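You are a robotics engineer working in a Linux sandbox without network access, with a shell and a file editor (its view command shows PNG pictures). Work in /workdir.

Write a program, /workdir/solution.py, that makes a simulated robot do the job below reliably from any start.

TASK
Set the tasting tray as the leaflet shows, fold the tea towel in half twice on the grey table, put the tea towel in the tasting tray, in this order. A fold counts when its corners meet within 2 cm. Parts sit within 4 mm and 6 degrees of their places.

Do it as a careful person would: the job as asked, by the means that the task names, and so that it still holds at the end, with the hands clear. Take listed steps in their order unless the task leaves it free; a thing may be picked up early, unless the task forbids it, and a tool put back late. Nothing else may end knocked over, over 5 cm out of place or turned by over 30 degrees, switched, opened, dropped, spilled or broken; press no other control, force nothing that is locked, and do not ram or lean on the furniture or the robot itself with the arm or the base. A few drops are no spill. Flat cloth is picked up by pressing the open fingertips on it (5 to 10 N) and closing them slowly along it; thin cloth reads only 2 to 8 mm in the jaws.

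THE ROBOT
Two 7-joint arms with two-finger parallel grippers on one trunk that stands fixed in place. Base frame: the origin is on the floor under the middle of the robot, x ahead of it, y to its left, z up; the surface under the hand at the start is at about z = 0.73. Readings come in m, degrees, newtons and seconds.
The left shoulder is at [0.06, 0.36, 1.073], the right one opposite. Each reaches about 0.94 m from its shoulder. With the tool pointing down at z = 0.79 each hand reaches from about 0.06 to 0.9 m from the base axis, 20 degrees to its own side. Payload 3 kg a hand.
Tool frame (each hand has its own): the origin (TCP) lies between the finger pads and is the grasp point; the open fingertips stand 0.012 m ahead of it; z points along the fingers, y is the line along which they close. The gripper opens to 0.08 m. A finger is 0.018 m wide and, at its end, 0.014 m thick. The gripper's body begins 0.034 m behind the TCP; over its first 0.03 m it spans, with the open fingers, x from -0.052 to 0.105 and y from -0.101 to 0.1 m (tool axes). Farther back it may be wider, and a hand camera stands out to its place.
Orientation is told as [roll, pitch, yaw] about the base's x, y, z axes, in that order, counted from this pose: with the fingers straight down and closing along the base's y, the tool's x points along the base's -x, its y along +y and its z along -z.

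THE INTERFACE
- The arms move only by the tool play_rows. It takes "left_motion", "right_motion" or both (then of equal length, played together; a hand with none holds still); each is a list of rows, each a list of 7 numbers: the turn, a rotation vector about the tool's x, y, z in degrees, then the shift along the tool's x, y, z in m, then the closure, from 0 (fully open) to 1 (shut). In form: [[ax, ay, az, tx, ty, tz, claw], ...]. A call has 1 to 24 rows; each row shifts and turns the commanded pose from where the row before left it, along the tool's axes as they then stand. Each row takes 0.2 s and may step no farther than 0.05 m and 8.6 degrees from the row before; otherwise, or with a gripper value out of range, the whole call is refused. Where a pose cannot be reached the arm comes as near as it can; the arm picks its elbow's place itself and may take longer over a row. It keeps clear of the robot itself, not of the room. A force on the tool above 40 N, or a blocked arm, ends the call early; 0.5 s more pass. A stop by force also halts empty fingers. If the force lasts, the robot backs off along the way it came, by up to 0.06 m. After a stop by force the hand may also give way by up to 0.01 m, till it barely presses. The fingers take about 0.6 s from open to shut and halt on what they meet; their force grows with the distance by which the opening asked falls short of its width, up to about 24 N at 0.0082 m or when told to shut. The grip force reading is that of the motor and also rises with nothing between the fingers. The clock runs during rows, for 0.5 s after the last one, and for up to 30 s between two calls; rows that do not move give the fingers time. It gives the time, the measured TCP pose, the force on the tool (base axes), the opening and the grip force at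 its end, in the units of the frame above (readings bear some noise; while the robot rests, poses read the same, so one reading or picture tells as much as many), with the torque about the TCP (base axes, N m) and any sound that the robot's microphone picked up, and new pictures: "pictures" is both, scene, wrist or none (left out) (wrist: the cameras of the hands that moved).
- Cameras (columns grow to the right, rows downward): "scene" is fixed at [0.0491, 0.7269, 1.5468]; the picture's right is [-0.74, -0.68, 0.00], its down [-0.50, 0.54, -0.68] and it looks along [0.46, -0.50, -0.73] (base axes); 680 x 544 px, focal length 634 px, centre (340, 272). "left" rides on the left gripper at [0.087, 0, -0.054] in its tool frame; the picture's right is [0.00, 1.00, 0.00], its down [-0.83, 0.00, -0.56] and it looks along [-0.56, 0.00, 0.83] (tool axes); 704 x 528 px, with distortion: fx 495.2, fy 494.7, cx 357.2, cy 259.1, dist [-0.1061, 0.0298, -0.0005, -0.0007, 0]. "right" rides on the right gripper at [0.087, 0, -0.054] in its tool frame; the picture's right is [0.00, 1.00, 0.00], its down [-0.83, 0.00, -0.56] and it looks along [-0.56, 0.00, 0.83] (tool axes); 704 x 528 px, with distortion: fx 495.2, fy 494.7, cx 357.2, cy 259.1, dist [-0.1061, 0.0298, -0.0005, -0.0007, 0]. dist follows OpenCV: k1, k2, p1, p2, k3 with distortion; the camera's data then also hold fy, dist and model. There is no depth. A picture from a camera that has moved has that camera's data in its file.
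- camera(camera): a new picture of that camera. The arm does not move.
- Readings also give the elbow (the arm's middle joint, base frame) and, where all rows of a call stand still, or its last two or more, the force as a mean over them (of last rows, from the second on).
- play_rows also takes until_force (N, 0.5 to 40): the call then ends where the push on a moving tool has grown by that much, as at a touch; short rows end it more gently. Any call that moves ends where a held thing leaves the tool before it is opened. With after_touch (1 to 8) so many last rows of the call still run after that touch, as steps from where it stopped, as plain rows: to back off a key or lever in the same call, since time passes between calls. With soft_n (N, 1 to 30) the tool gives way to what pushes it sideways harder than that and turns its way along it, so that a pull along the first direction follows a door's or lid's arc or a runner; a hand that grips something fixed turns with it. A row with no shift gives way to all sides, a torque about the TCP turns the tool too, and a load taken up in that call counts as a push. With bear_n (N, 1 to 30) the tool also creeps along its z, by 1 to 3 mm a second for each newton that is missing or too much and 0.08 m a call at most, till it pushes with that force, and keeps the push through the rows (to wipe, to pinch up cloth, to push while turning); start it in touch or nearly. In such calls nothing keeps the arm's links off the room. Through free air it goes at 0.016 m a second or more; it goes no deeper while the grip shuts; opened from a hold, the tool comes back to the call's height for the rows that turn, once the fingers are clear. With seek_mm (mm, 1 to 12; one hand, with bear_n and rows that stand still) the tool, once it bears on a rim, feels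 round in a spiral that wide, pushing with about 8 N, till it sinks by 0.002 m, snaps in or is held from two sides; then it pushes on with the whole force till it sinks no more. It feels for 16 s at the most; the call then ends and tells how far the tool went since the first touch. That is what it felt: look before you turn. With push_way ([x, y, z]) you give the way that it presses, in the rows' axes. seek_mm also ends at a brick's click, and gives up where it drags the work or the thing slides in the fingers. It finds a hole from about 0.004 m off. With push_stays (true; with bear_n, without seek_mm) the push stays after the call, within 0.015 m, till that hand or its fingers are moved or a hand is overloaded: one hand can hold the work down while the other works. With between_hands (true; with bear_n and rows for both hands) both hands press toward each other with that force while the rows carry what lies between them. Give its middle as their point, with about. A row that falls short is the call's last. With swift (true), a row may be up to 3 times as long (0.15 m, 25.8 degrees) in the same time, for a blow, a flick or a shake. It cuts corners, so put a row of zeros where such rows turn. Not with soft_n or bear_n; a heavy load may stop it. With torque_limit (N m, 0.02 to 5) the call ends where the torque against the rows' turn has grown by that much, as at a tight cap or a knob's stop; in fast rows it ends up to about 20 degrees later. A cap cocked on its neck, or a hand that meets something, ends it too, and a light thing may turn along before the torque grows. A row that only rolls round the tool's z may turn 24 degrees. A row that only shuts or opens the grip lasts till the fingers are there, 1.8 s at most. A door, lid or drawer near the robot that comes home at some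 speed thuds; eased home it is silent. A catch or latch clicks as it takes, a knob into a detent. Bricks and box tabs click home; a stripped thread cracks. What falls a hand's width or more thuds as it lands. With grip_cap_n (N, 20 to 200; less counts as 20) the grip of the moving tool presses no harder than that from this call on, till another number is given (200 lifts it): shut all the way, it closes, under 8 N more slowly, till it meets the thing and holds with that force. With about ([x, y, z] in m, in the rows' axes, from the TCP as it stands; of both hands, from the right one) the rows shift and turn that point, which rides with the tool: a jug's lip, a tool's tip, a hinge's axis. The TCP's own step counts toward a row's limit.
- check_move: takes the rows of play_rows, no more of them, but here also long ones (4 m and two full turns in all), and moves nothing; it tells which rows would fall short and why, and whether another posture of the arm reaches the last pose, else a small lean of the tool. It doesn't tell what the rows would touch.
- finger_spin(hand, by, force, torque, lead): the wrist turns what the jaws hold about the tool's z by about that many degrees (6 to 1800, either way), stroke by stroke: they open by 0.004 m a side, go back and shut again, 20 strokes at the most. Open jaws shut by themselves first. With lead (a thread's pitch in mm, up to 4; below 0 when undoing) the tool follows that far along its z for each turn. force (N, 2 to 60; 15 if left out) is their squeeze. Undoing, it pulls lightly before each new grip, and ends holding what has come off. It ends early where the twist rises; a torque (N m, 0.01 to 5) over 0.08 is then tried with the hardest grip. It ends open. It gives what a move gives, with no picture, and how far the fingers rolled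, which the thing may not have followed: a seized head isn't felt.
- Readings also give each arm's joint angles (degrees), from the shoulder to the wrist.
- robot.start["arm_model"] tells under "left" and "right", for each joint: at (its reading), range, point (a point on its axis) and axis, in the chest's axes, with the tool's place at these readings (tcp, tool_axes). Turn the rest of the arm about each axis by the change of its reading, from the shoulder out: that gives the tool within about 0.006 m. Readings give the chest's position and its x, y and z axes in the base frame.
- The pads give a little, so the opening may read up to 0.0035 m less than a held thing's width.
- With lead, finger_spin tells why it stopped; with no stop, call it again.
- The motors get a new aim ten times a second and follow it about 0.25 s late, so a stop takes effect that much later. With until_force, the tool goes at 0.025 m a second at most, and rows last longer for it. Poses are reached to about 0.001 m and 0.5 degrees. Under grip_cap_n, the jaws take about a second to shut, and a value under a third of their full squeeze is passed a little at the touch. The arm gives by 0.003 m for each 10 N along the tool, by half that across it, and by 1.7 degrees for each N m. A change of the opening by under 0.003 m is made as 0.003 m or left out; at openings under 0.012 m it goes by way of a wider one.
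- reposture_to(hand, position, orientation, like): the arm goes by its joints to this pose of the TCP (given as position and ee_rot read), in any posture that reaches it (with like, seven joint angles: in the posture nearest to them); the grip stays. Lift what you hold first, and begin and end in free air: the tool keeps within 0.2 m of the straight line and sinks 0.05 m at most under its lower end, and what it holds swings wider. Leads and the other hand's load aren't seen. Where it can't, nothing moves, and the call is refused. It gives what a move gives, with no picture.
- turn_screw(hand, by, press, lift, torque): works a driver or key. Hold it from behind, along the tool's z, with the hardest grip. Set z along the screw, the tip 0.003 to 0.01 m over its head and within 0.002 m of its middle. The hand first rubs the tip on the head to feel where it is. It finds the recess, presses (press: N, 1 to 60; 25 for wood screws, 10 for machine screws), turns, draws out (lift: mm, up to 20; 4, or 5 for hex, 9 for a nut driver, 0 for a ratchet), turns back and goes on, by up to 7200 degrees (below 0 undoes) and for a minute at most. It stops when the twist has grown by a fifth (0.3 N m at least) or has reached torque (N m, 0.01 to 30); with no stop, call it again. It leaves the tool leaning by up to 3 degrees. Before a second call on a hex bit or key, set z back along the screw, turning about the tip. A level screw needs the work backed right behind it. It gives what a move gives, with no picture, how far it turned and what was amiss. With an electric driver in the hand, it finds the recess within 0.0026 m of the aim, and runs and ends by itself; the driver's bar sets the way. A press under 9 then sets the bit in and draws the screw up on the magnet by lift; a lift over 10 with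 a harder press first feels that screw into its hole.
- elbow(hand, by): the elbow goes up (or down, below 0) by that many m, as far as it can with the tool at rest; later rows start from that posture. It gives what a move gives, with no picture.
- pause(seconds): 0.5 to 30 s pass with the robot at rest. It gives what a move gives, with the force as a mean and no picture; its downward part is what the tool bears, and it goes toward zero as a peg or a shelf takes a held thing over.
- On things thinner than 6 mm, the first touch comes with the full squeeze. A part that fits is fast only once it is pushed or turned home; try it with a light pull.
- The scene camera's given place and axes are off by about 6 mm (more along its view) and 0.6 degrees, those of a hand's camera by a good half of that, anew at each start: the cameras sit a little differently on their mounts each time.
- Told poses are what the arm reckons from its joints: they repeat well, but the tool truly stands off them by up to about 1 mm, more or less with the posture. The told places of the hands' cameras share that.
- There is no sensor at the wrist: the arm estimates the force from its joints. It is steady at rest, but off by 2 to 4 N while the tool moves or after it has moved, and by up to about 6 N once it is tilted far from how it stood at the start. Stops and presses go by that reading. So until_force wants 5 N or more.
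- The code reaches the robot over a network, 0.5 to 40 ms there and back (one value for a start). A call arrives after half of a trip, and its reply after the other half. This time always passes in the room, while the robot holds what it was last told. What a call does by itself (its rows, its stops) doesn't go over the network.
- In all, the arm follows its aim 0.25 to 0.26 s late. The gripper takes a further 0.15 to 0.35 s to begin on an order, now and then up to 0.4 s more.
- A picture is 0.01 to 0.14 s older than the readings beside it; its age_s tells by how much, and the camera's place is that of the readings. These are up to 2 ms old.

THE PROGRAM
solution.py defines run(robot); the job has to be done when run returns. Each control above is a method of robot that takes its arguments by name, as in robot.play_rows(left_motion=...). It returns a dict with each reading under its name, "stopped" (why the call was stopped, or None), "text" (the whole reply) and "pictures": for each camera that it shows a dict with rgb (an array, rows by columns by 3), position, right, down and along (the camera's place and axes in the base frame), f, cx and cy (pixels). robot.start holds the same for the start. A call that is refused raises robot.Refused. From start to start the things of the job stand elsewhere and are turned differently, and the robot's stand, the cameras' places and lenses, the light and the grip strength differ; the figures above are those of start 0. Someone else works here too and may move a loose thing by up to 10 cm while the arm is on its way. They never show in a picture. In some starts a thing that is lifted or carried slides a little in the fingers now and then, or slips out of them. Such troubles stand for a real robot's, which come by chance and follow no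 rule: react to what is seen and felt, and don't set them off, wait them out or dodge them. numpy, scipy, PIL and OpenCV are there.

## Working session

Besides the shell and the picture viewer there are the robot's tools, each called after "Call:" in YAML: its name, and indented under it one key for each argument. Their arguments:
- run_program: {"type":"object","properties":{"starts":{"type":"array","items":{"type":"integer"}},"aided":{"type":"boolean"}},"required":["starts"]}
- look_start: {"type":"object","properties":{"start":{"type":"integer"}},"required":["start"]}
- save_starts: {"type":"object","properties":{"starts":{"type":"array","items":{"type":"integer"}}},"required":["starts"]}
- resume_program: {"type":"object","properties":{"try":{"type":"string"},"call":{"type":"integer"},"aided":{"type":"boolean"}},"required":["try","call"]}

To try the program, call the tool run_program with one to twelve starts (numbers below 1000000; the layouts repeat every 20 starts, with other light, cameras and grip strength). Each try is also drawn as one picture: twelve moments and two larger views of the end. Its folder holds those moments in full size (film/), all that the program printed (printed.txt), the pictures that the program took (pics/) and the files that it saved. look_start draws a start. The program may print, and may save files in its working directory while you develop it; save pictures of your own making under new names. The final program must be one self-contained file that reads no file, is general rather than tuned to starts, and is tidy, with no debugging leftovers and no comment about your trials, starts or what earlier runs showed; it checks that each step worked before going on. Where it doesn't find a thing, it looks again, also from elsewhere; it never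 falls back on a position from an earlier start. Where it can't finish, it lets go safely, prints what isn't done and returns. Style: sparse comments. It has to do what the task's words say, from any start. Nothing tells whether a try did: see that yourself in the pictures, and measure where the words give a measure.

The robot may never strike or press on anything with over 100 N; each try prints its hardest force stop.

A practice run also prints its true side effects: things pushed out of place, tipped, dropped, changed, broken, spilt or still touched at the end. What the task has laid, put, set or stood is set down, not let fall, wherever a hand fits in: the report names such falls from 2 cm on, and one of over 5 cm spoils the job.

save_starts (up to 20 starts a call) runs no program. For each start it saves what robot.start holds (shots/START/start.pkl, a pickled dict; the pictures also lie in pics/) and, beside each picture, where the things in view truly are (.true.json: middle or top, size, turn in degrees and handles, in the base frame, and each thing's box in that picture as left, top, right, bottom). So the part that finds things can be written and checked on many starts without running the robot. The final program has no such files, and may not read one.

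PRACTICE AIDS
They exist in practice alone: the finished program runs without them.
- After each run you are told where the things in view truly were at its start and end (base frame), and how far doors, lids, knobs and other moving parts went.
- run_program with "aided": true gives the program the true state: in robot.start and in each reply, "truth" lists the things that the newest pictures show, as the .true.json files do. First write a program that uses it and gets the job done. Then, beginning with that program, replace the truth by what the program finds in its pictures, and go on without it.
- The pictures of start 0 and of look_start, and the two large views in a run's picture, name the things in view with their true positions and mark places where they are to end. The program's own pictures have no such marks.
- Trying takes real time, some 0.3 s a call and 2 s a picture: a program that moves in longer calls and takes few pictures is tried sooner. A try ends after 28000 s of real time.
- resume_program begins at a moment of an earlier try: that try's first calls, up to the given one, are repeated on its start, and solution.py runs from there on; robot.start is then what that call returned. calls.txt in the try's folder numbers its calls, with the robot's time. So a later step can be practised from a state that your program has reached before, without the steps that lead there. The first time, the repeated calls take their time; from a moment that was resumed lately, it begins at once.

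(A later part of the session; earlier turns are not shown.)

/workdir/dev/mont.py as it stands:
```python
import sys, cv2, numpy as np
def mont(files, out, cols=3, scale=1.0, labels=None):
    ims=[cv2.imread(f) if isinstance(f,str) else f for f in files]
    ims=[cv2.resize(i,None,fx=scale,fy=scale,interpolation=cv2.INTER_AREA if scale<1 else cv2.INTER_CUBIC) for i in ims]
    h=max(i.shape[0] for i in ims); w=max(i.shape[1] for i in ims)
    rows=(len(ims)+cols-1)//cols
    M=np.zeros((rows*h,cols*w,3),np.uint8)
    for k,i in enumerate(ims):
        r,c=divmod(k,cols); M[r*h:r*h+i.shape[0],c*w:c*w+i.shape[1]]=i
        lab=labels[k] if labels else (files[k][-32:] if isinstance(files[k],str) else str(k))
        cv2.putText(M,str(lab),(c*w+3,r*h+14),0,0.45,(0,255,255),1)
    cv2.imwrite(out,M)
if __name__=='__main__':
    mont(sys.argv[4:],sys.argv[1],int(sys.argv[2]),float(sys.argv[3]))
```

View /workdir/view/a.png

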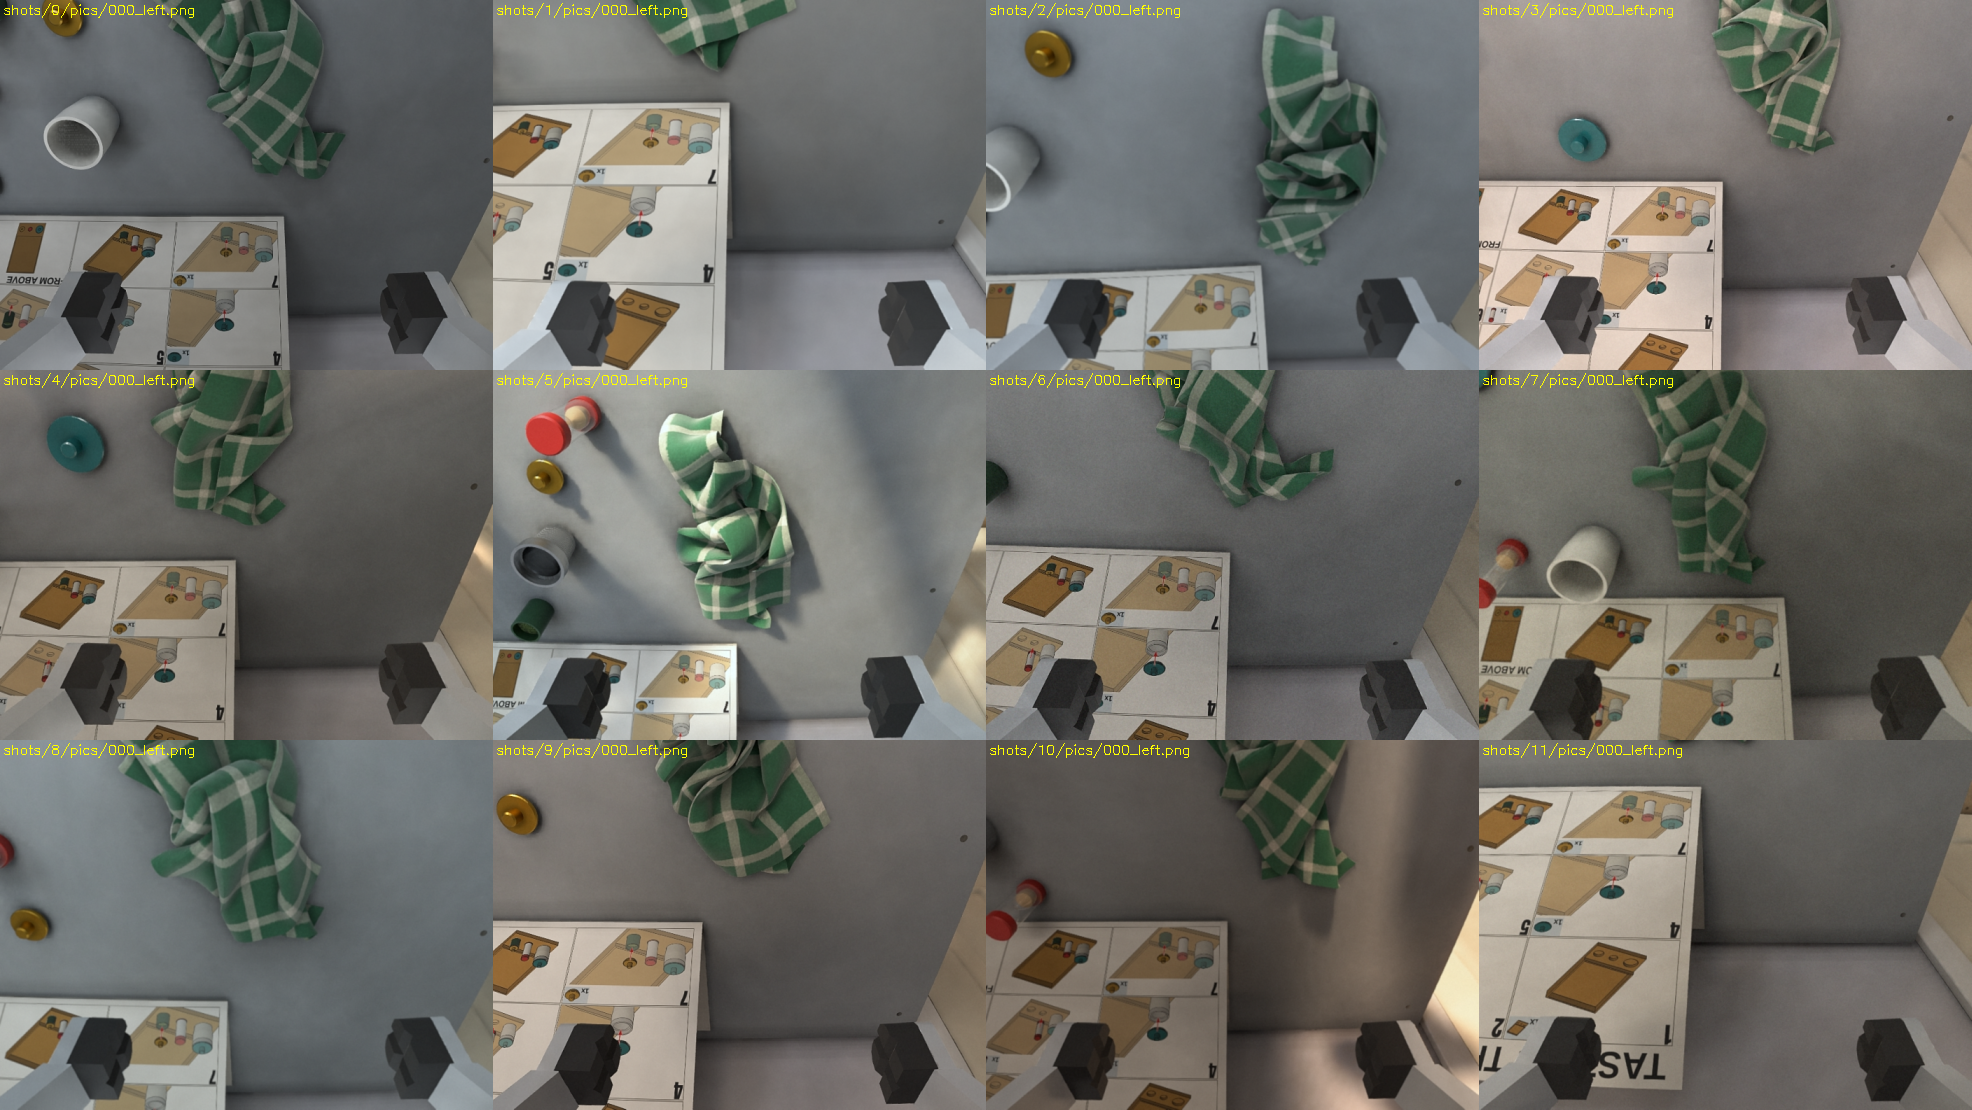

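View /workdir/view/b.png

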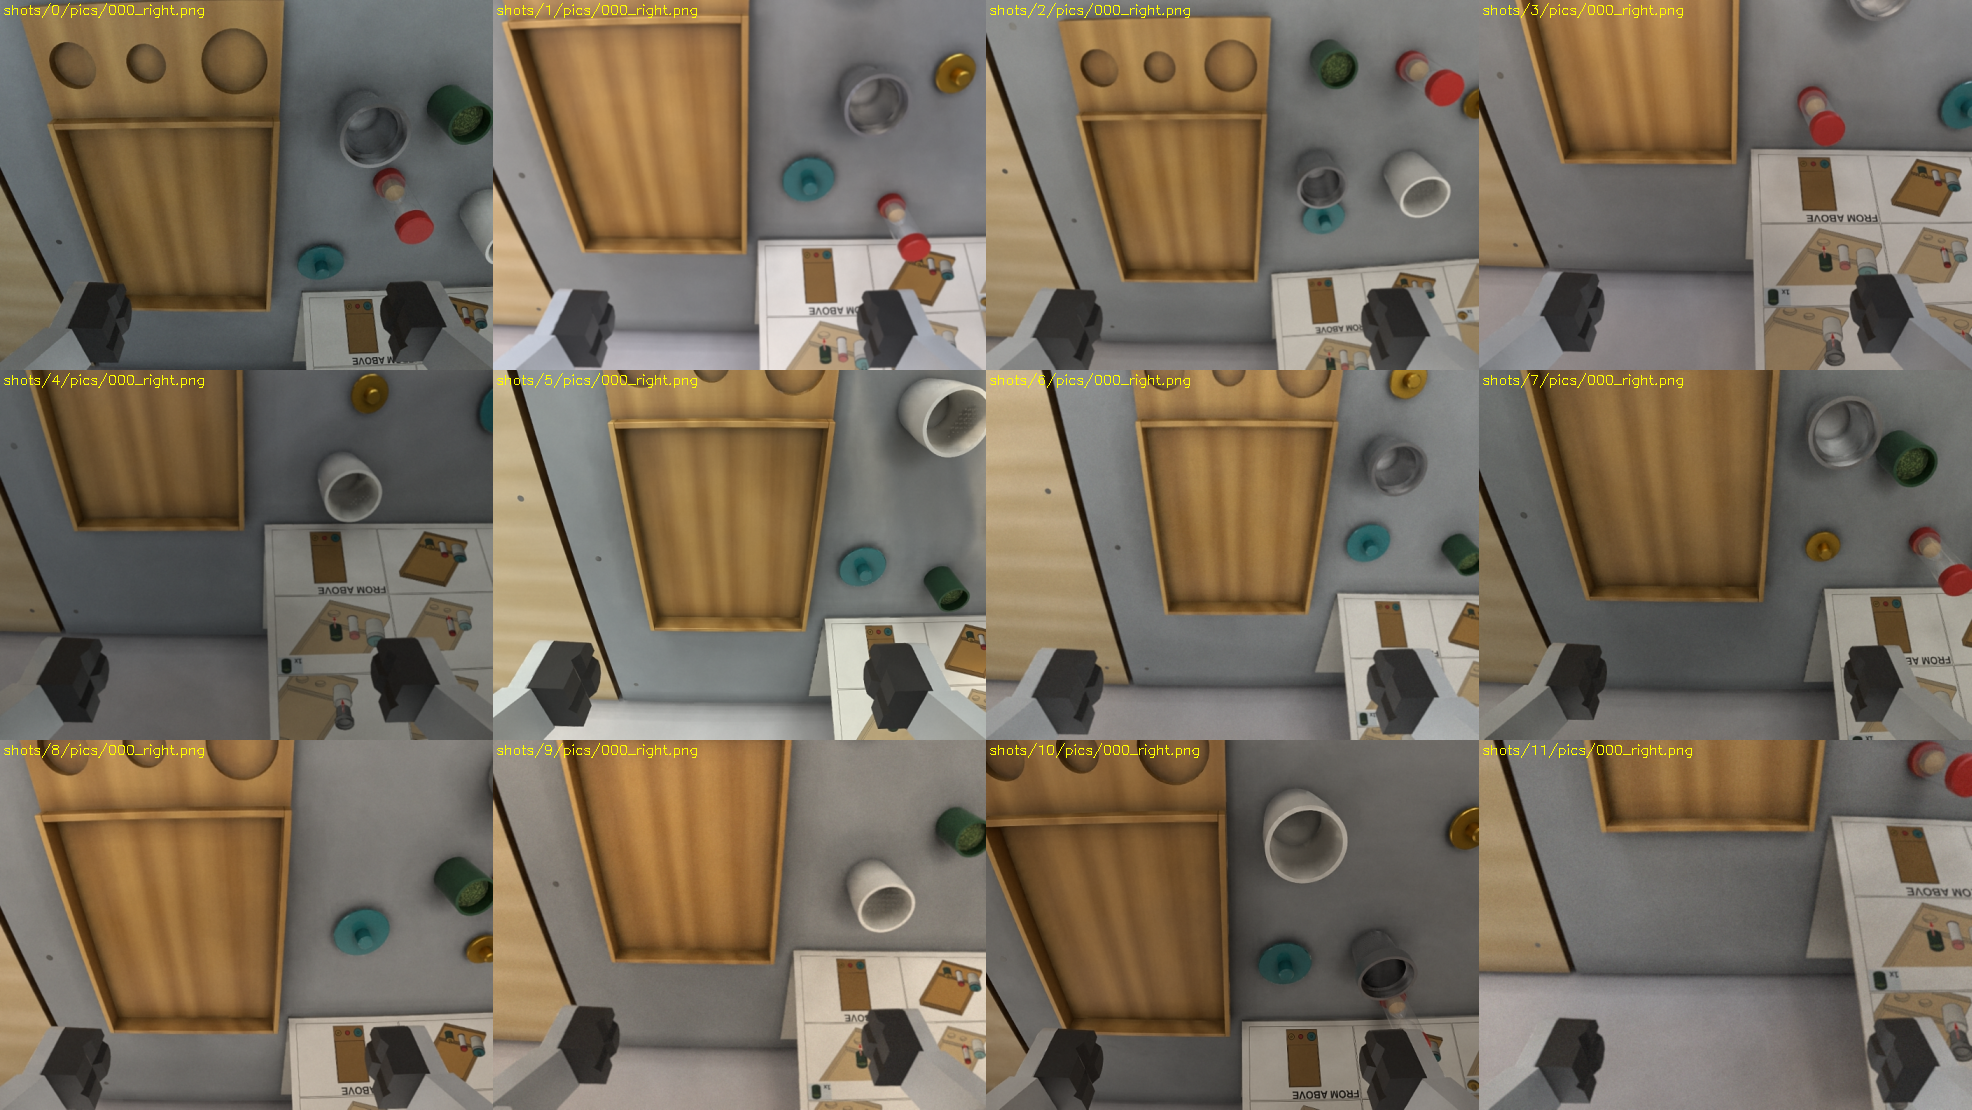

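```bash
cd /workdir; cat > dev/core.py <<'E'
import time
import cv2
import numpy as np
from scipy.spatial.transform import Rotation as Rot

HANDS = ("left", "right")
DOWN = np.diag([-1.0, 1.0, -1.0])


def ori(yaw=0.0, pitch=0.0, roll=0.0):
    return Rot.from_euler("xyz", [roll, pitch, yaw], degrees=True).as_matrix() @ DOWN


class Arms:
    def __init__(self, robot):
        self.robot = robot
        self.last = robot.start
        self.claw = {h: float(np.clip(1 - self.last[h + "_gripper_width"] / 0.08, 0, 1)) for h in HANDS}

    def pos(self, h):
        return np.array(self.last[h + "_position"], float)

    def rot(self, h):
        return Rot.from_euler("xyz", self.last[h + "_ee_rot"], degrees=True).as_matrix() @ DOWN

    def rows(self, h, poses):
        p, R = self.pos(h), self.rot(h)
        out = []
        for q, S, c in poses:
            turn = Rot.from_matrix(R.T @ S).as_rotvec(degrees=True)
            out.append([float(v) for v in (*turn, *(R.T @ (q - p)), c)])
            p, R = q, S
        return out

    def go(self, step=0.045, turn=8.0, pictures="none", **kw):
        tg = {h: kw.pop(h) for h in HANDS if h in kw}
        for _ in range(4):
            n = 1
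            for h, t in tg.items():
                ang = Rot.from_matrix(self.rot(h).T @ t[1]).magnitude()
                n = max(n, int(np.ceil(np.linalg.norm(np.array(t[0]) - self.pos(h)) / step)), int(np.ceil(np.degrees(ang) / turn)))
            args = {}
            for h, t in tg.items():
                p, R = self.pos(h), self.rot(h)
                v = Rot.from_matrix(R.T @ t[1]).as_rotvec()
                c = t[2] if len(t) > 2 else self.claw[h]
                poses = [(p + (np.array(t[0]) - p) * k / n, R @ Rot.from_rotvec(v * k / n).as_matrix(), c) for k in range(1, min(n, 24) + 1)]
                args[h + "_motion"] = self.rows(h, poses)
                self.claw[h] = c
            self.last = self.robot.play_rows(pictures=pictures if n <= 24 else "none", **args, **kw)
            if n <= 24 or self.last["stopped"]:
                break
        return self.last
E
cat > dev/e1.py <<'E'
def run(robot):
    import os
    print(os.getcwd(), os.listdir('.'), os.path.exists('/workdir/dev/core.py'))
    A=Arms(robot)
    t0=time.time()
    r=A.go(left=([0.55,0.28,1.1],ori(0,34)), right=([0.62,0.07,1.02],ori(0,-20)) , pictures='none') if False else None
    r=A.go(left=([0.5,0.42,1.1],ori(0,0)))
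    print(time.time()-t0, r['text'])
    r=A.go(right=([0.62,0.09,1.0],ori(0,-22)),pictures='wrist')
    print(time.time()-t0, r['text'])
    for y,z in [(0.0,0.96),(0.17,0.96),(0.17,0.88),(0.0,0.88)]:
        r=A.go(right=([0.73,y,z],ori(0,-22)),pictures='wrist')
        print(time.time()-t0, r['time'], r['right_position'], r['right_ee_rot'], r['stopped'])
    r=A.go(right=([0.6,-0.1,1.05],ori(0,0)))
    r=A.go(right=([0.5,-0.15,1.08],ori(0,34)),left=([0.53,0.3,1.08],ori(0,34)),pictures='both')
    print(time.time()-t0, r['text'])
    print([m for m in dir(robot)])
E
cat dev/core.py dev/e1.py > solution.py
```

```text
(no output)
```

Call:
run_program:
  starts: [0]
  aided: true

```text
start 0: the program ran to its end; ended at 16 s after 8 calls; force stops 0; side effects: none; picture: runs/002_start0/film.png
truly, at the start (base frame, m): tasting cup middle [0.674, 0.085, 0.763], turned 1.0 degrees; infuser basket middle [0.557, -0.083, 0.757], turned -113.0 degrees; cup lid middle [0.757, -0.098, 0.743], turned 113.0 degrees; sand timer middle [0.636, -0.038, 0.772], turned -11.0 degrees; leaf caddy middle [0.549, 0.002, 0.753], turned -152.0 degrees; caddy lid middle [0.564, 0.078, 0.742], turned -95.0 degrees; tea towel middle [0.613, 0.258, 0.751], its own corners [[0.491, 0.207, 0.733], [0.583, 0.197, 0.731], [0.695, 0.37, 0.733], [0.676, 0.229, 0.745]], 19% lying open; grey table top [0.73, 0.065, 0.73], turned -90.0 degrees; tasting tray top [0.693, -0.265, 0.736], turned -90.0 degrees; tasting tray middle [0.645, -0.265, 0.744], turned -90.0 degrees; tasting tray leaflet middle [0.913, 0.095, 0.863], turned -90.0 degrees
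truly, at the end (base frame, m): tasting cup middle [0.674, 0.085, 0.763], turned 1.0 degrees; infuser basket middle [0.557, -0.083, 0.757], turned -113.0 degrees; cup lid middle [0.757, -0.098, 0.743], turned 113.0 degrees; sand timer middle [0.636, -0.038, 0.772], turned -11.0 degrees; leaf caddy middle [0.549, 0.002, 0.753], turned -152.0 degrees; caddy lid middle [0.564, 0.078, 0.742], turned -95.0 degrees; tea towel middle [0.613, 0.258, 0.751], its own corners [[0.491, 0.207, 0.733], [0.583, 0.197, 0.731], [0.695, 0.37, 0.733], [0.676, 0.229, 0.745]], 19% lying open; tasting tray top [0.693, -0.265, 0.736], turned -90.0 degrees; tasting tray middle [0.645, -0.265, 0.744], turned -90.0 degrees
 the tool's z of: [250.0, -130.0]
chest position: [-0.0001, 0.0002, 1.0731]
chest axes: [[1.0, 0.0, 0.0001], [0.0, 1.0, 0.0], [-0.0001, 0.0, 1.0]]
2.6489768028259277 time: 5.1
left_position: [0.5009, 0.419, 1.0999]
left_ee_rot: [-0.2, 0.0, -0.1]
left_contact_force: [-0.1, 0.9, 0.4]
left_torque: [-0.13, 0.11, 0.04]
left_gripper_width: 0.08
left_grip_force: 0.0
left_joint angles: [-2.1, -19.1, -5.1, 134.6, -1.7, 64.5, -6.4]
left_elbow: [0.0341, 0.366, 1.3991]
right_position: [0.6205, 0.0891, 1.0005]
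right_ee_rot: [0.2, -22.0, -0.1]
right_contact_force: [-0.9, -1.1, -0.4]
right_torque: [-0.04, -0.06, -0.03]
right_gripper_width: 0.08
right_grip_force: 0.0
right_joint angles: [34.3, 26.2, 7.4, 97.9, -26.3, 41.8, 58.1]
right_elbow: [0.23, -0.231, 1.3209]
right joints allow a turn about the tool's z of: [100.0, -280.0]
chest position: [0.0, 0.0002, 1.0731]
chest axes: [[1.0, 0.0, 0.0], [0.0, 1.0, 0.0], [0.0, 0.0, 1.0]]
4.056057453155518 7.2 [0.7294, 0.0015, 0.9601] [0.1, -21.9, 0.0] None
5.17844820022583 8.7 [0.7301, 0.1697, 0.9588] [-0.3, -22.0, 0.0] None
6.419750213623047 10.4 [0.7304, 0.1695, 0.8802] [-0.2, -22.1, 0.1] None
7.591308116912842 11.8 [0.7296, -0.0001, 0.8795] [0.2, -22.2, 0.1] None
10.42547607421875 time: 15.9
left_position: [0.529, 0.301, 1.0798]
left_ee_rot: [0.1, 33.7, 0.1]
left_contact_force: [1.0, 1.7, -1.8]
left_torque: [-0.24, 0.24, 0.26]
left_gripper_width: 0.08
left_grip_force: 0.0
left_joint angles: [3.6, 8.3, 2.2, 104.5, 2.9, 100.7, 5.6]
left_elbow: [0.1869, 0.349, 1.374]
right_position: [0.4998, -0.1483, 1.0797]
right_ee_rot: [-0.3, 33.9, -0.1]
right_contact_force: [2.2, -0.2, -1.2]
right_torque: [-0.17, 0.21, 0.16]
right_gripper_width: 0.08
right_grip_force: 0.1
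right_joint angles: [9.1, 9.7, 12.5, 103.3, 9.8, 98.9, 20.7]
right_elbow: [0.188, -0.3209, 1.3709]
left joints allow a turn about the tool's z of: [210.0, -110.0]
right joints allow a turn about the tool's z of: [100.0, -230.0]
chest position: [0.0, 0.0002, 1.0731]
chest axes: [[1.0, 0.0, 0.0], [0.0, 1.0, 0.0], [0.0, 0.0, 1.0]]
['Refused', '__class__', '__delattr__', '__dict__', '__dir__', '__doc__', '__eq__', '__firstlineno__', '__format__', '__ge__', '__getattr__', '__getattribute__', '__getstate__', '__gt__', '__hash__', '__init__', '__init_subclass__', '__le__', '__lt__', '__module__', '__ne__', '__new__', '__reduce__', '__reduce_ex__', '__repr__', '__setattr__', '__sizeof__', '__static_attributes__', '__str__', '__subclasshook__', '__weakref__', '_answer', '_n', 'start']
```

```bash
cd /workdir; ls -R runs/002_start0; head -3 runs/002_start0/printed.txt; cat runs/002_start0/calls.txt; python3 dev/mont.py view/a.png 3 0.9 runs/002_start0/pics/*.png
```

```text
runs/002_start0:
calls.txt
film
film.png
pics
printed.txt
solution.py

runs/002_start0/film:
00_0s.png
01_0s.png
02_5s.png
03_5s.png
04_5s.png
05_10s.png
06_10s.png
07_16s.png
08_16s.png
09_16s.png
10_16s.png
11_16s.png

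runs/002_start0/pics:
000_left.json
000_left.png
000_right.json
000_right.png
000_scene.json
000_scene.png
002_right.json
002_right.png
004_right.json
004_right.png
005_right.json
005_right.png
006_right.json
006_right.png
008_right.json
008_right.png
010_left.json
010_left.png
010_right.json
010_right.png
010_scene.json
010_scene.png
/workdir/runs/002_start0 ['.link', 'solution.py', 'printed.txt', 'pics'] True
0.865339994430542 time: 2.4
left_position: [0.5008, 0.4191, 1.0999]
1 2.4 s play_rows
2 5.1 s play_rows
3 7.2 s play_rows
4 8.7 s play_rows
5 10.4 s play_rows
6 11.8 s play_rows
7 13.6 s play_rows
8 15.9 s play_rows
```

View /workdir/view/a.png

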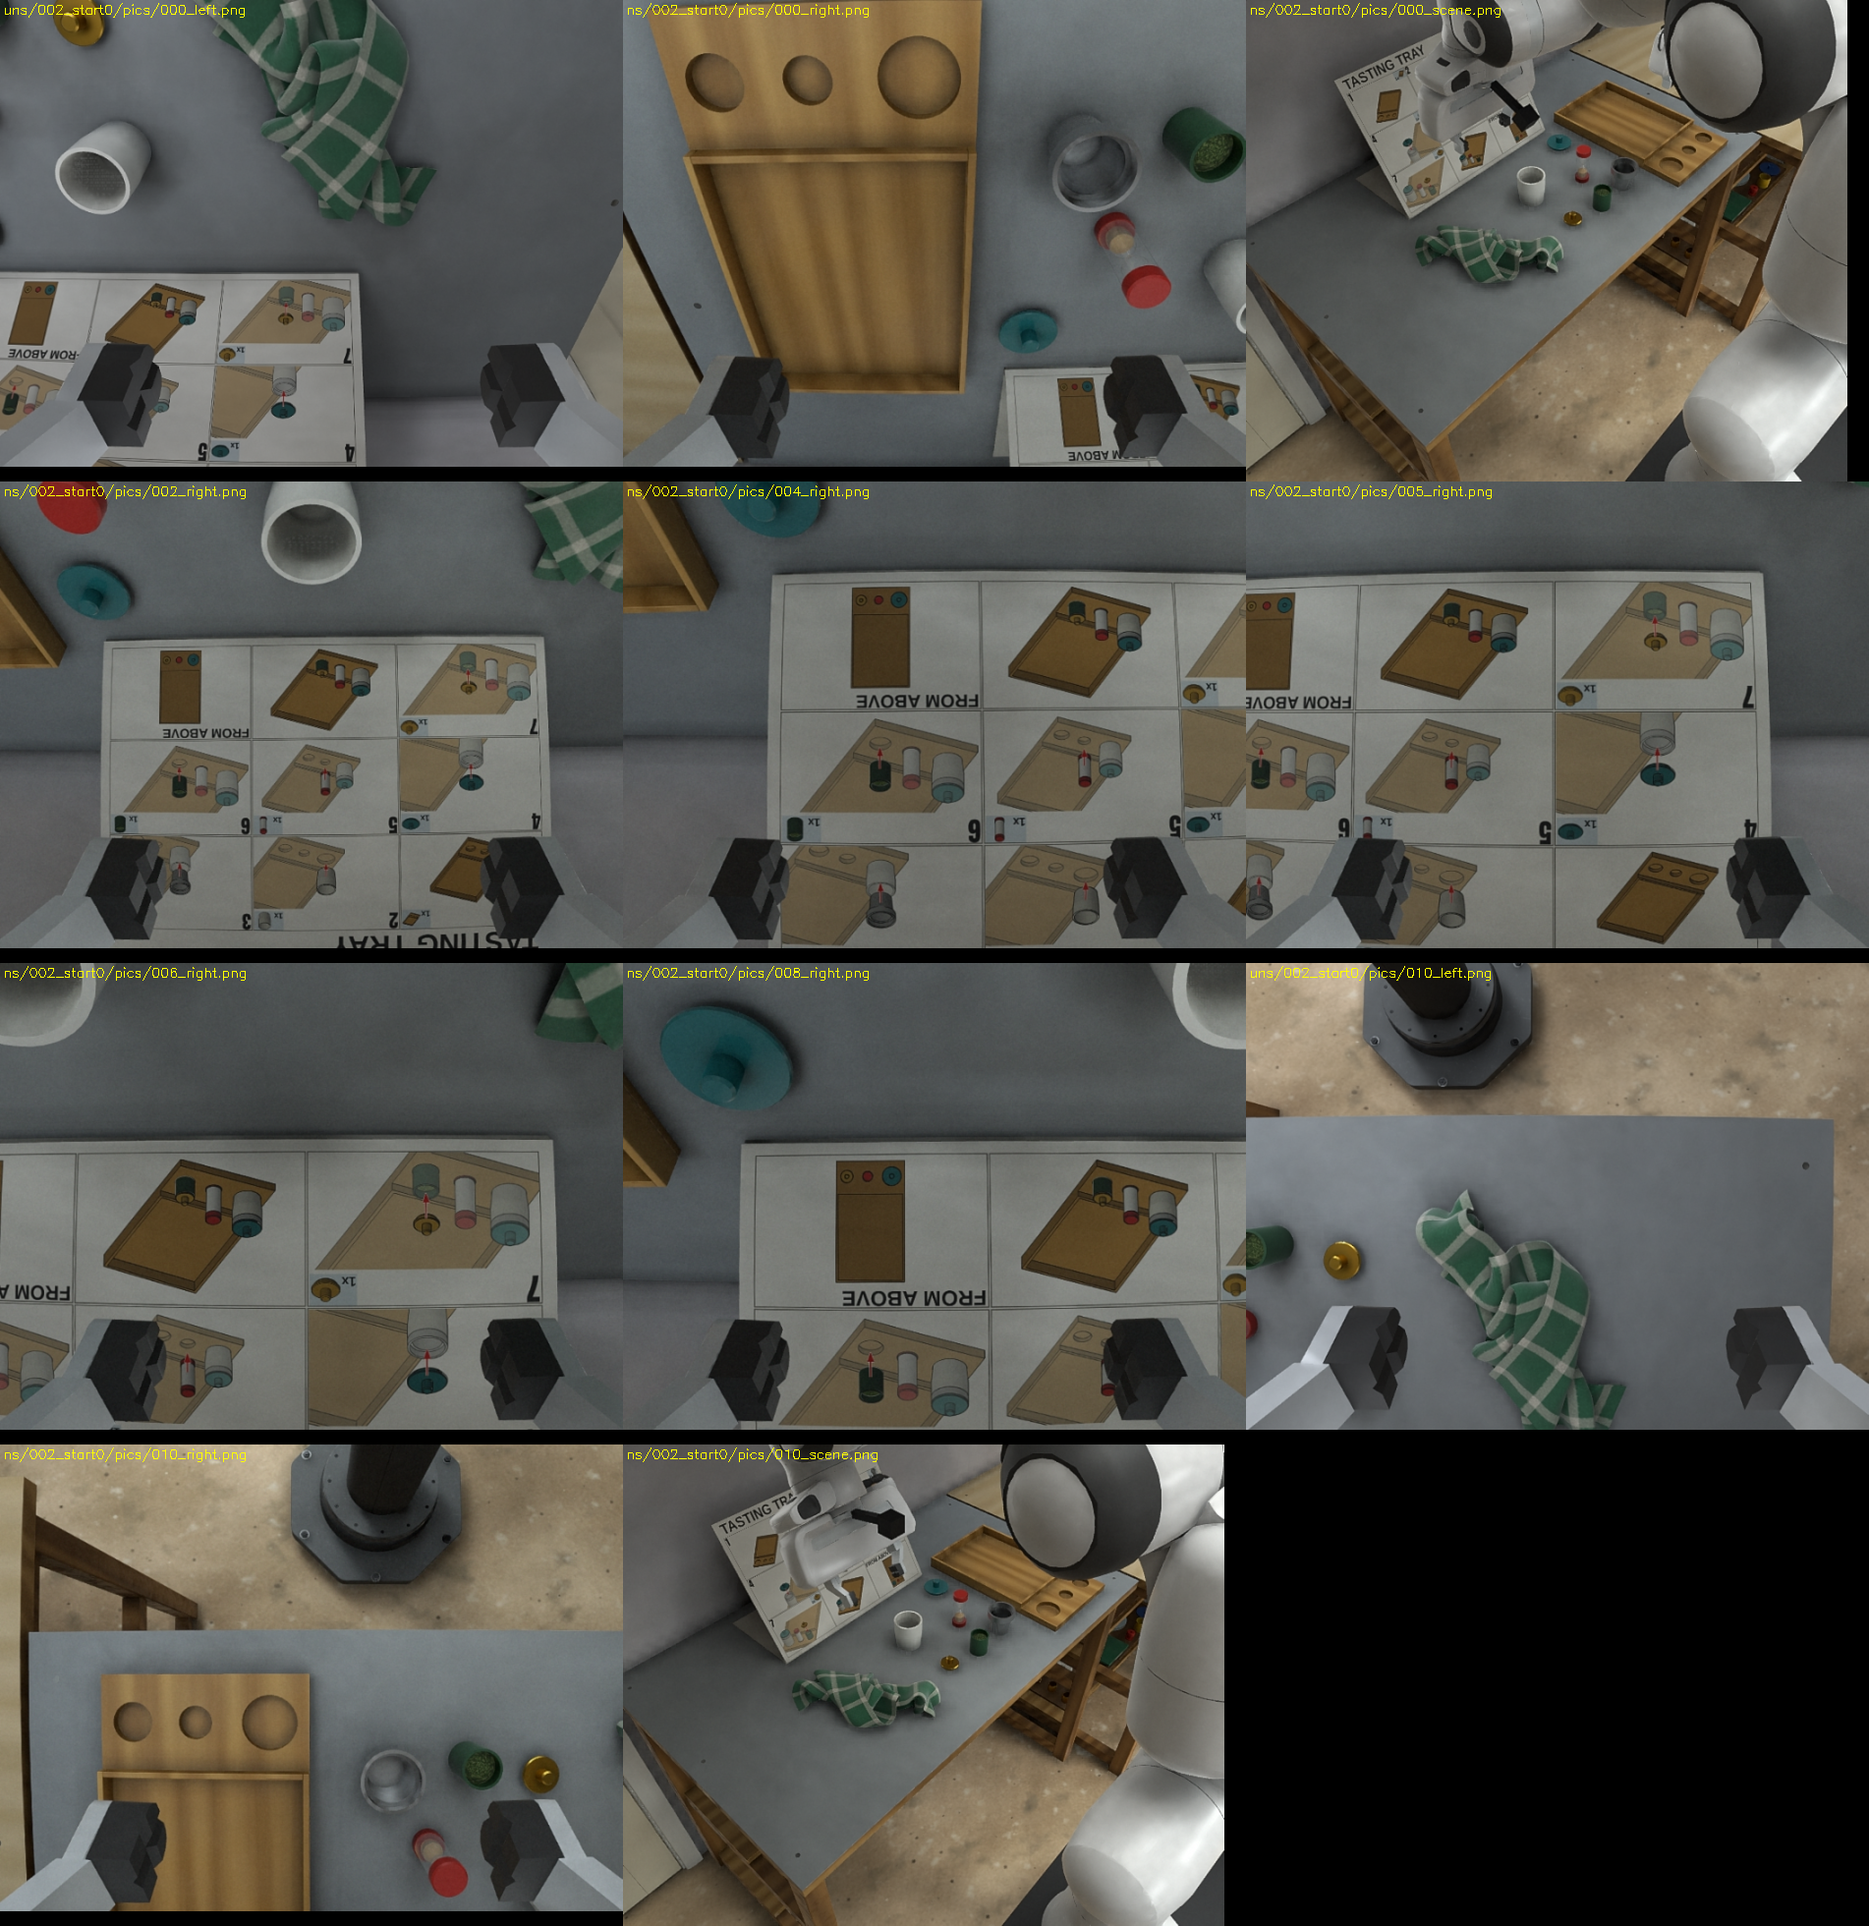

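```bash
cd /workdir; python3 - <<'E'
import cv2,sys
sys.path.insert(0,'dev')
from mont import mont
P='runs/002_start0/pics/'
a=cv2.imread(P+'006_right.png')[::-1,::-1]; b=cv2.imread(P+'008_right.png')[::-1,::-1]; c=cv2.imread(P+'004_right.png')[::-1,::-1]
f=lambda i:cv2.convertScaleAbs(i,alpha=1.8)
mont([f(a[:340,50:660]),f(b[:340,0:610]),f(c[:340,0:610]),f(cv2.imread(P+'010_right.png')[220:528,80:690])],'view/a.png',2,1.6)
E
```

```text
(no output)
```

View /workdir/view/a.png

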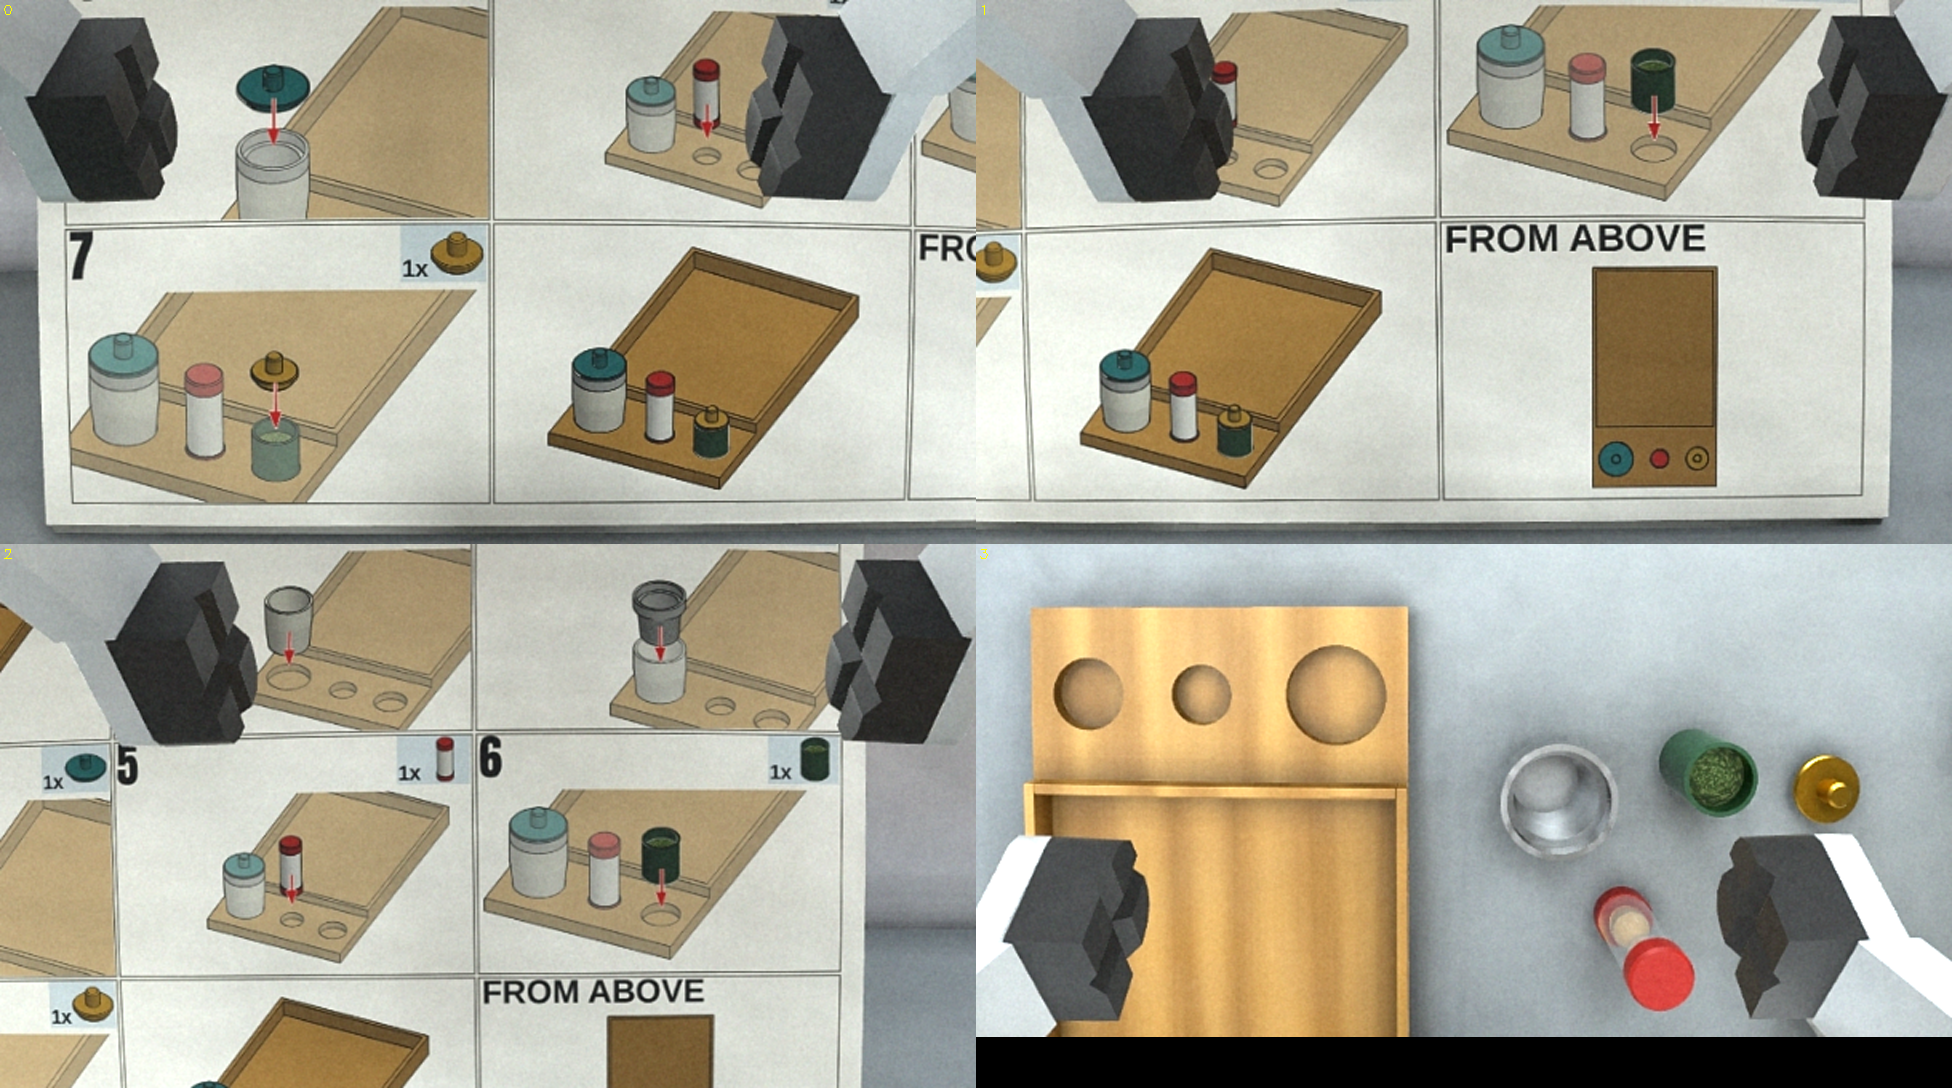

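```bash
cd /workdir; cat > dev/e2.py <<'E'
def towel(r):
    for t in r.get('truth',[]) if isinstance(r.get('truth'),list) else r['truth']['things']:
        if t['name']=='tea towel': return t
def show(A,h,tag=''):
    r=A.last
    print(tag, round(time.time()-T0,1), r['time'], r[h+'_position'], r[h+'_ee_rot'], r[h+'_contact_force'], r[h+'_gripper_width'], r[h+'_grip_force'], r['stopped'])
    if r.get('pictures'): print('    ',towel(r))
T0=time.time()
def run(robot):
    A=Arms(robot)
    t=towel(robot.start); print(t)
    c=np.array(t['own_corners'][0])
    h='left'
    A.go(right=([0.45,-0.3,1.05],ori()),left=([c[0]+0.03,c[1]+0.03,0.9],ori(0,0),0.5),pictures='wrist'); show(A,h)
    g=c+[0.012,0.0,0]
    A.go(left=([g[0],g[1],0.80],ori(0,0),0.5),pictures='wrist'); show(A,h)
    A.go(left=([g[0],g[1],0.746],ori(0,0),0.5),step=0.015); show(A,h)
    A.last=robot.play_rows(left_motion=[[0,0,0,0,0,0,0.5]]*5,bear_n=6,pictures='wrist'); show(A,h)
    A.last=robot.play_rows(left_motion=[[0,0,0,0,0,0,c] for c in np.linspace(0.55,1,10)],bear_n=6,pictures='wrist'); show(A,h)
    A.claw[h]=1
    A.go(left=([g[0],g[1],0.85],ori(0,0)),step=0.02,pictures='both'); show(A,h)
    A.go(left=([0.55,0.25,1.05],ori(0,0)),step=0.03,pictures='both'); show(A,h)
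    A.go(left=([0.55,0.25,1.3],ori(0,0)),step=0.03,pictures='both'); show(A,h)
    A.go(right=([0.52,-0.1,1.1],ori(90,-56)),pictures='both'); show(A,'right')
E
cat dev/core.py dev/e2.py > solution.py
```

```text
(no output)
```

Call:
run_program:
  starts: [0]
  aided: true

```text
start 0: the program ran to its end; ended at 17 s after 9 calls; force stops 1, the hardest at 40 N; side effects: tea towel is still touched; picture: runs/003_start0/film.png
truly, at the start (base frame, m): tasting cup middle [0.674, 0.085, 0.763], turned 1.0 degrees; infuser basket middle [0.557, -0.083, 0.757], turned -113.0 degrees; cup lid middle [0.757, -0.098, 0.743], turned 113.0 degrees; sand timer middle [0.636, -0.038, 0.772], turned -11.0 degrees; leaf caddy middle [0.549, 0.002, 0.753], turned -152.0 degrees; caddy lid middle [0.564, 0.078, 0.742], turned -95.0 degrees; tea towel middle [0.613, 0.258, 0.751], its own corners [[0.491, 0.207, 0.733], [0.583, 0.197, 0.731], [0.695, 0.37, 0.733], [0.676, 0.229, 0.745]], 19% lying open; grey table top [0.73, 0.065, 0.73], turned -90.0 degrees; tasting tray top [0.693, -0.265, 0.736], turned -90.0 degrees; tasting tray middle [0.645, -0.265, 0.744], turned -90.0 degrees; tasting tray leaflet middle [0.913, 0.095, 0.863], turned -90.0 degrees
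truly, at the end (base frame, m): tasting cup middle [0.674, 0.085, 0.763], turned 1.0 degrees; infuser basket middle [0.557, -0.083, 0.757], turned -113.0 degrees; cup lid middle [0.757, -0.098, 0.743], turned 113.0 degrees; sand timer middle [0.636, -0.038, 0.772], turned -11.0 degrees; leaf caddy middle [0.549, 0.002, 0.753], turned -152.0 degrees; caddy lid middle [0.564, 0.078, 0.742], turned -95.0 degrees; tea towel middle [0.573, 0.25, 1.072], its own corners [[0.542, 0.258, 1.272], [0.538, 0.251, 1.042], [0.59, 0.218, 0.828], [0.487, 0.264, 0.937]], 8% lying open; tasting tray top [0.693, -0.265, 0.736], turned -90.0 degrees; tasting tray middle [0.645, -0.265, 0.744], turned -90.0 degrees
e
 6.6 5.5 [0.5035, 0.2064, 0.7415] [0.1, -0.2, 0.0] [-0.7, 1.7, 6.1] 0.04 0.3 None
     {'name': 'tea towel', 'centre': [0.613, 0.258, 0.751], 'corners': [[0.491, 0.206, 0.733], [0.518, 0.162, 0.745], [0.744, 0.265, 0.733], [0.709, 0.365, 0.731]], 'top_z': 0.791, 'own_corners': [[0.491, 0.206, 0.733], [0.583, 0.197, 0.731], [0.695, 0.369, 0.733], [0.676, 0.229, 0.745]], 'lies_open': 0.19}
 9.7 7.3 [0.5034, 0.2061, 0.7415] [0.2, 0.0, 0.0] [0.8, 1.1, 0.0] 0.0281 0.1 stopped in row 3 (left hand): the force on the tool passed its limit at 40 N (the readings are from after the stop); the commanded pose is now the measured one
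     {'name': 'tea towel', 'centre': [0.613, 0.258, 0.751], 'corners': [[0.49, 0.206, 0.734], [0.518, 0.162, 0.745], [0.744, 0.265, 0.733], [0.709, 0.365, 0.731]], 'top_z': 0.791, 'own_corners': [[0.49, 0.206, 0.734], [0.583, 0.197, 0.731], [0.695, 0.369, 0.733], [0.676, 0.229, 0.745]], 'lies_open': 0.19}
 13.5 9.0 [0.5029, 0.208, 0.8494] [0.0, 0.0, 0.1] [-1.7, 1.8, -0.7] 0.0019 23.8 None
     {'name': 'tea towel', 'centre': [0.609, 0.257, 0.758], 'corners': [[0.496, 0.215, 0.82], [0.505, 0.161, 0.798], [0.744, 0.265, 0.735], [0.695, 0.37, 0.732]], 'top_z': 0.866, 'own_corners': [[0.496, 0.215, 0.82], [0.578, 0.2, 0.732], [0.695, 0.37, 0.732], [0.674, 0.23, 0.744]], 'lies_open': 0.2}
 18.4 11.2 [0.5498, 0.2496, 1.0509] [-0.3, 0.0, 0.0] [-0.2, 1.4, -2.6] 0.0019 24.3 None
     {'name': 'tea towel', 'centre': [0.619, 0.264, 0.844], 'corners': [[0.544, 0.259, 1.022], [0.583, 0.201, 0.829], [0.742, 0.269, 0.741], [0.693, 0.372, 0.731]], 'top_z': 1.067, 'own_corners': [[0.544, 0.259, 1.022], [0.554, 0.251, 0.791], [0.693, 0.372, 0.731], [0.682, 0.231, 0.738]], 'lies_open': 0.15}
 23.0 13.6 [0.5482, 0.2493, 1.3007] [0.0, 0.0, -0.2] [0.3, 0.5, -3.2] 0.0019 23.9 None
     {'name': 'tea towel', 'centre': [0.568, 0.251, 1.073], 'corners': [[0.5, 0.228, 0.939], [0.569, 0.167, 0.95], [0.609, 0.316, 0.89], [0.59, 0.328, 0.903]], 'top_z': 1.317, 'own_corners': [[0.542, 0.258, 1.271], [0.535, 0.223, 1.044], [0.574, 0.235, 0.828], [0.5, 0.228, 0.939]], 'lies_open': 0.08}
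 28.9 16.8 [0.5197, -0.0999, 1.1] [0.1, -55.9, 90.0] [-0.3, 1.7, 0.5] 0.08 0.0 None
     {'name': 'tea towel', 'centre': [0.573, 0.25, 1.072], 'corners': [[0.488, 0.264, 0.937], [0.535, 0.184, 0.949], [0.636, 0.287, 0.883], [0.625, 0.307, 0.897]], 'top_z': 1.317, 'own_corners': [[0.542, 0.258, 1.272], [0.538, 0.251, 1.042], [0.59, 0.218, 0.828], [0.488, 0.264, 0.937]], 'lies_open': 0.08}
```

```bash
cd /workdir; cut -c1-250 runs/003_start0/printed.txt | head -12; ls runs/003_start0/pics/*.png; python3 dev/mont.py view/a.png 4 0.7 $(ls runs/003_start0/pics/*.png | grep -v /000_ )
```

```text
{'name': 'tea towel', 'centre': [0.613, 0.258, 0.751], 'corners': [[0.491, 0.207, 0.733], [0.517, 0.163, 0.745], [0.744, 0.265, 0.733], [0.709, 0.365, 0.731]], 'top_z': 0.791, 'own_corners': [[0.491, 0.207, 0.733], [0.583, 0.197, 0.731], [0.695, 0.37
 1.8 1.4 [0.5205, 0.2372, 0.8997] [0.0, 0.0, 0.0] [0.8, 1.1, 2.1] 0.04 0.1 None
     {'name': 'tea towel', 'centre': [0.613, 0.258, 0.751], 'corners': [[0.491, 0.207, 0.733], [0.517, 0.163, 0.745], [0.744, 0.265, 0.733], [0.709, 0.365, 0.731]], 'top_z': 0.791, 'own_corners': [[0.491, 0.207, 0.733], [0.583, 0.197, 0.731], [0.695,
 2.8 2.6 [0.5035, 0.2068, 0.8007] [0.2, 0.1, 0.1] [-1.0, 0.0, 1.0] 0.04 0.1 None
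     {'name': 'tea towel', 'centre': [0.613, 0.258, 0.751], 'corners': [[0.491, 0.207, 0.733], [0.517, 0.163, 0.745], [0.744, 0.265, 0.733], [0.709, 0.365, 0.731]], 'top_z': 0.791, 'own_corners': [[0.491, 0.207, 0.733], [0.583, 0.197, 0.731], [0.695,
 3.9 4.0 [0.5031, 0.2068, 0.7457] [-0.1, -0.2, -0.1] [0.0, 1.5, 1.5] 0.04 0.0 None
 6.6 5.5 [0.5035, 0.2064, 0.7415] [0.1, -0.2, 0.0] [-0.7, 1.7, 6.1] 0.04 0.3 None
     {'name': 'tea towel', 'centre': [0.613, 0.258, 0.751], 'corners': [[0.491, 0.206, 0.733], [0.518, 0.162, 0.745], [0.744, 0.265, 0.733], [0.709, 0.365, 0.731]], 'top_z': 0.791, 'own_corners': [[0.491, 0.206, 0.733], [0.583, 0.197, 0.731], [0.695,
 9.7 7.3 [0.5034, 0.2061, 0.7415] [0.2, 0.0, 0.0] [0.8, 1.1, 0.0] 0.0281 0.1 stopped in row 3 (left hand): the force on the tool passed its limit at 40 N (the readings are from after the stop); the commanded pose is now the measured one
     {'name': 'tea towel', 'centre': [0.613, 0.258, 0.751], 'corners': [[0.49, 0.206, 0.734], [0.518, 0.162, 0.745], [0.744, 0.265, 0.733], [0.709, 0.365, 0.731]], 'top_z': 0.791, 'own_corners': [[0.49, 0.206, 0.734], [0.583, 0.197, 0.731], [0.695, 0
 13.5 9.0 [0.5029, 0.208, 0.8494] [0.0, 0.0, 0.1] [-1.7, 1.8, -0.7] 0.0019 23.8 None
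     {'name': 'tea towel', 'centre': [0.609, 0.257, 0.758], 'corners': [[0.496, 0.215, 0.82], [0.505, 0.161, 0.798], [0.744, 0.265, 0.735], [0.695, 0.37, 0.732]], 'top_z': 0.866, 'own_corners': [[0.496, 0.215, 0.82], [0.578, 0.2, 0.732], [0.695, 0.37
runs/003_start0/pics/000_left.png
runs/003_start0/pics/000_right.png
runs/003_start0/pics/000_scene.png
runs/003_start0/pics/001_left.png
runs/003_start0/pics/001_right.png
runs/003_start0/pics/002_left.png
runs/003_start0/pics/004_left.png
runs/003_start0/pics/006_left.png
runs/003_start0/pics/007_left.png
runs/003_start0/pics/007_scene.png
runs/003_start0/pics/008_left.png
runs/003_start0/pics/008_scene.png
runs/003_start0/pics/009_left.png
runs/003_start0/pics/009_scene.png
runs/003_start0/pics/010_right.png
runs/003_start0/pics/010_scene.png
```

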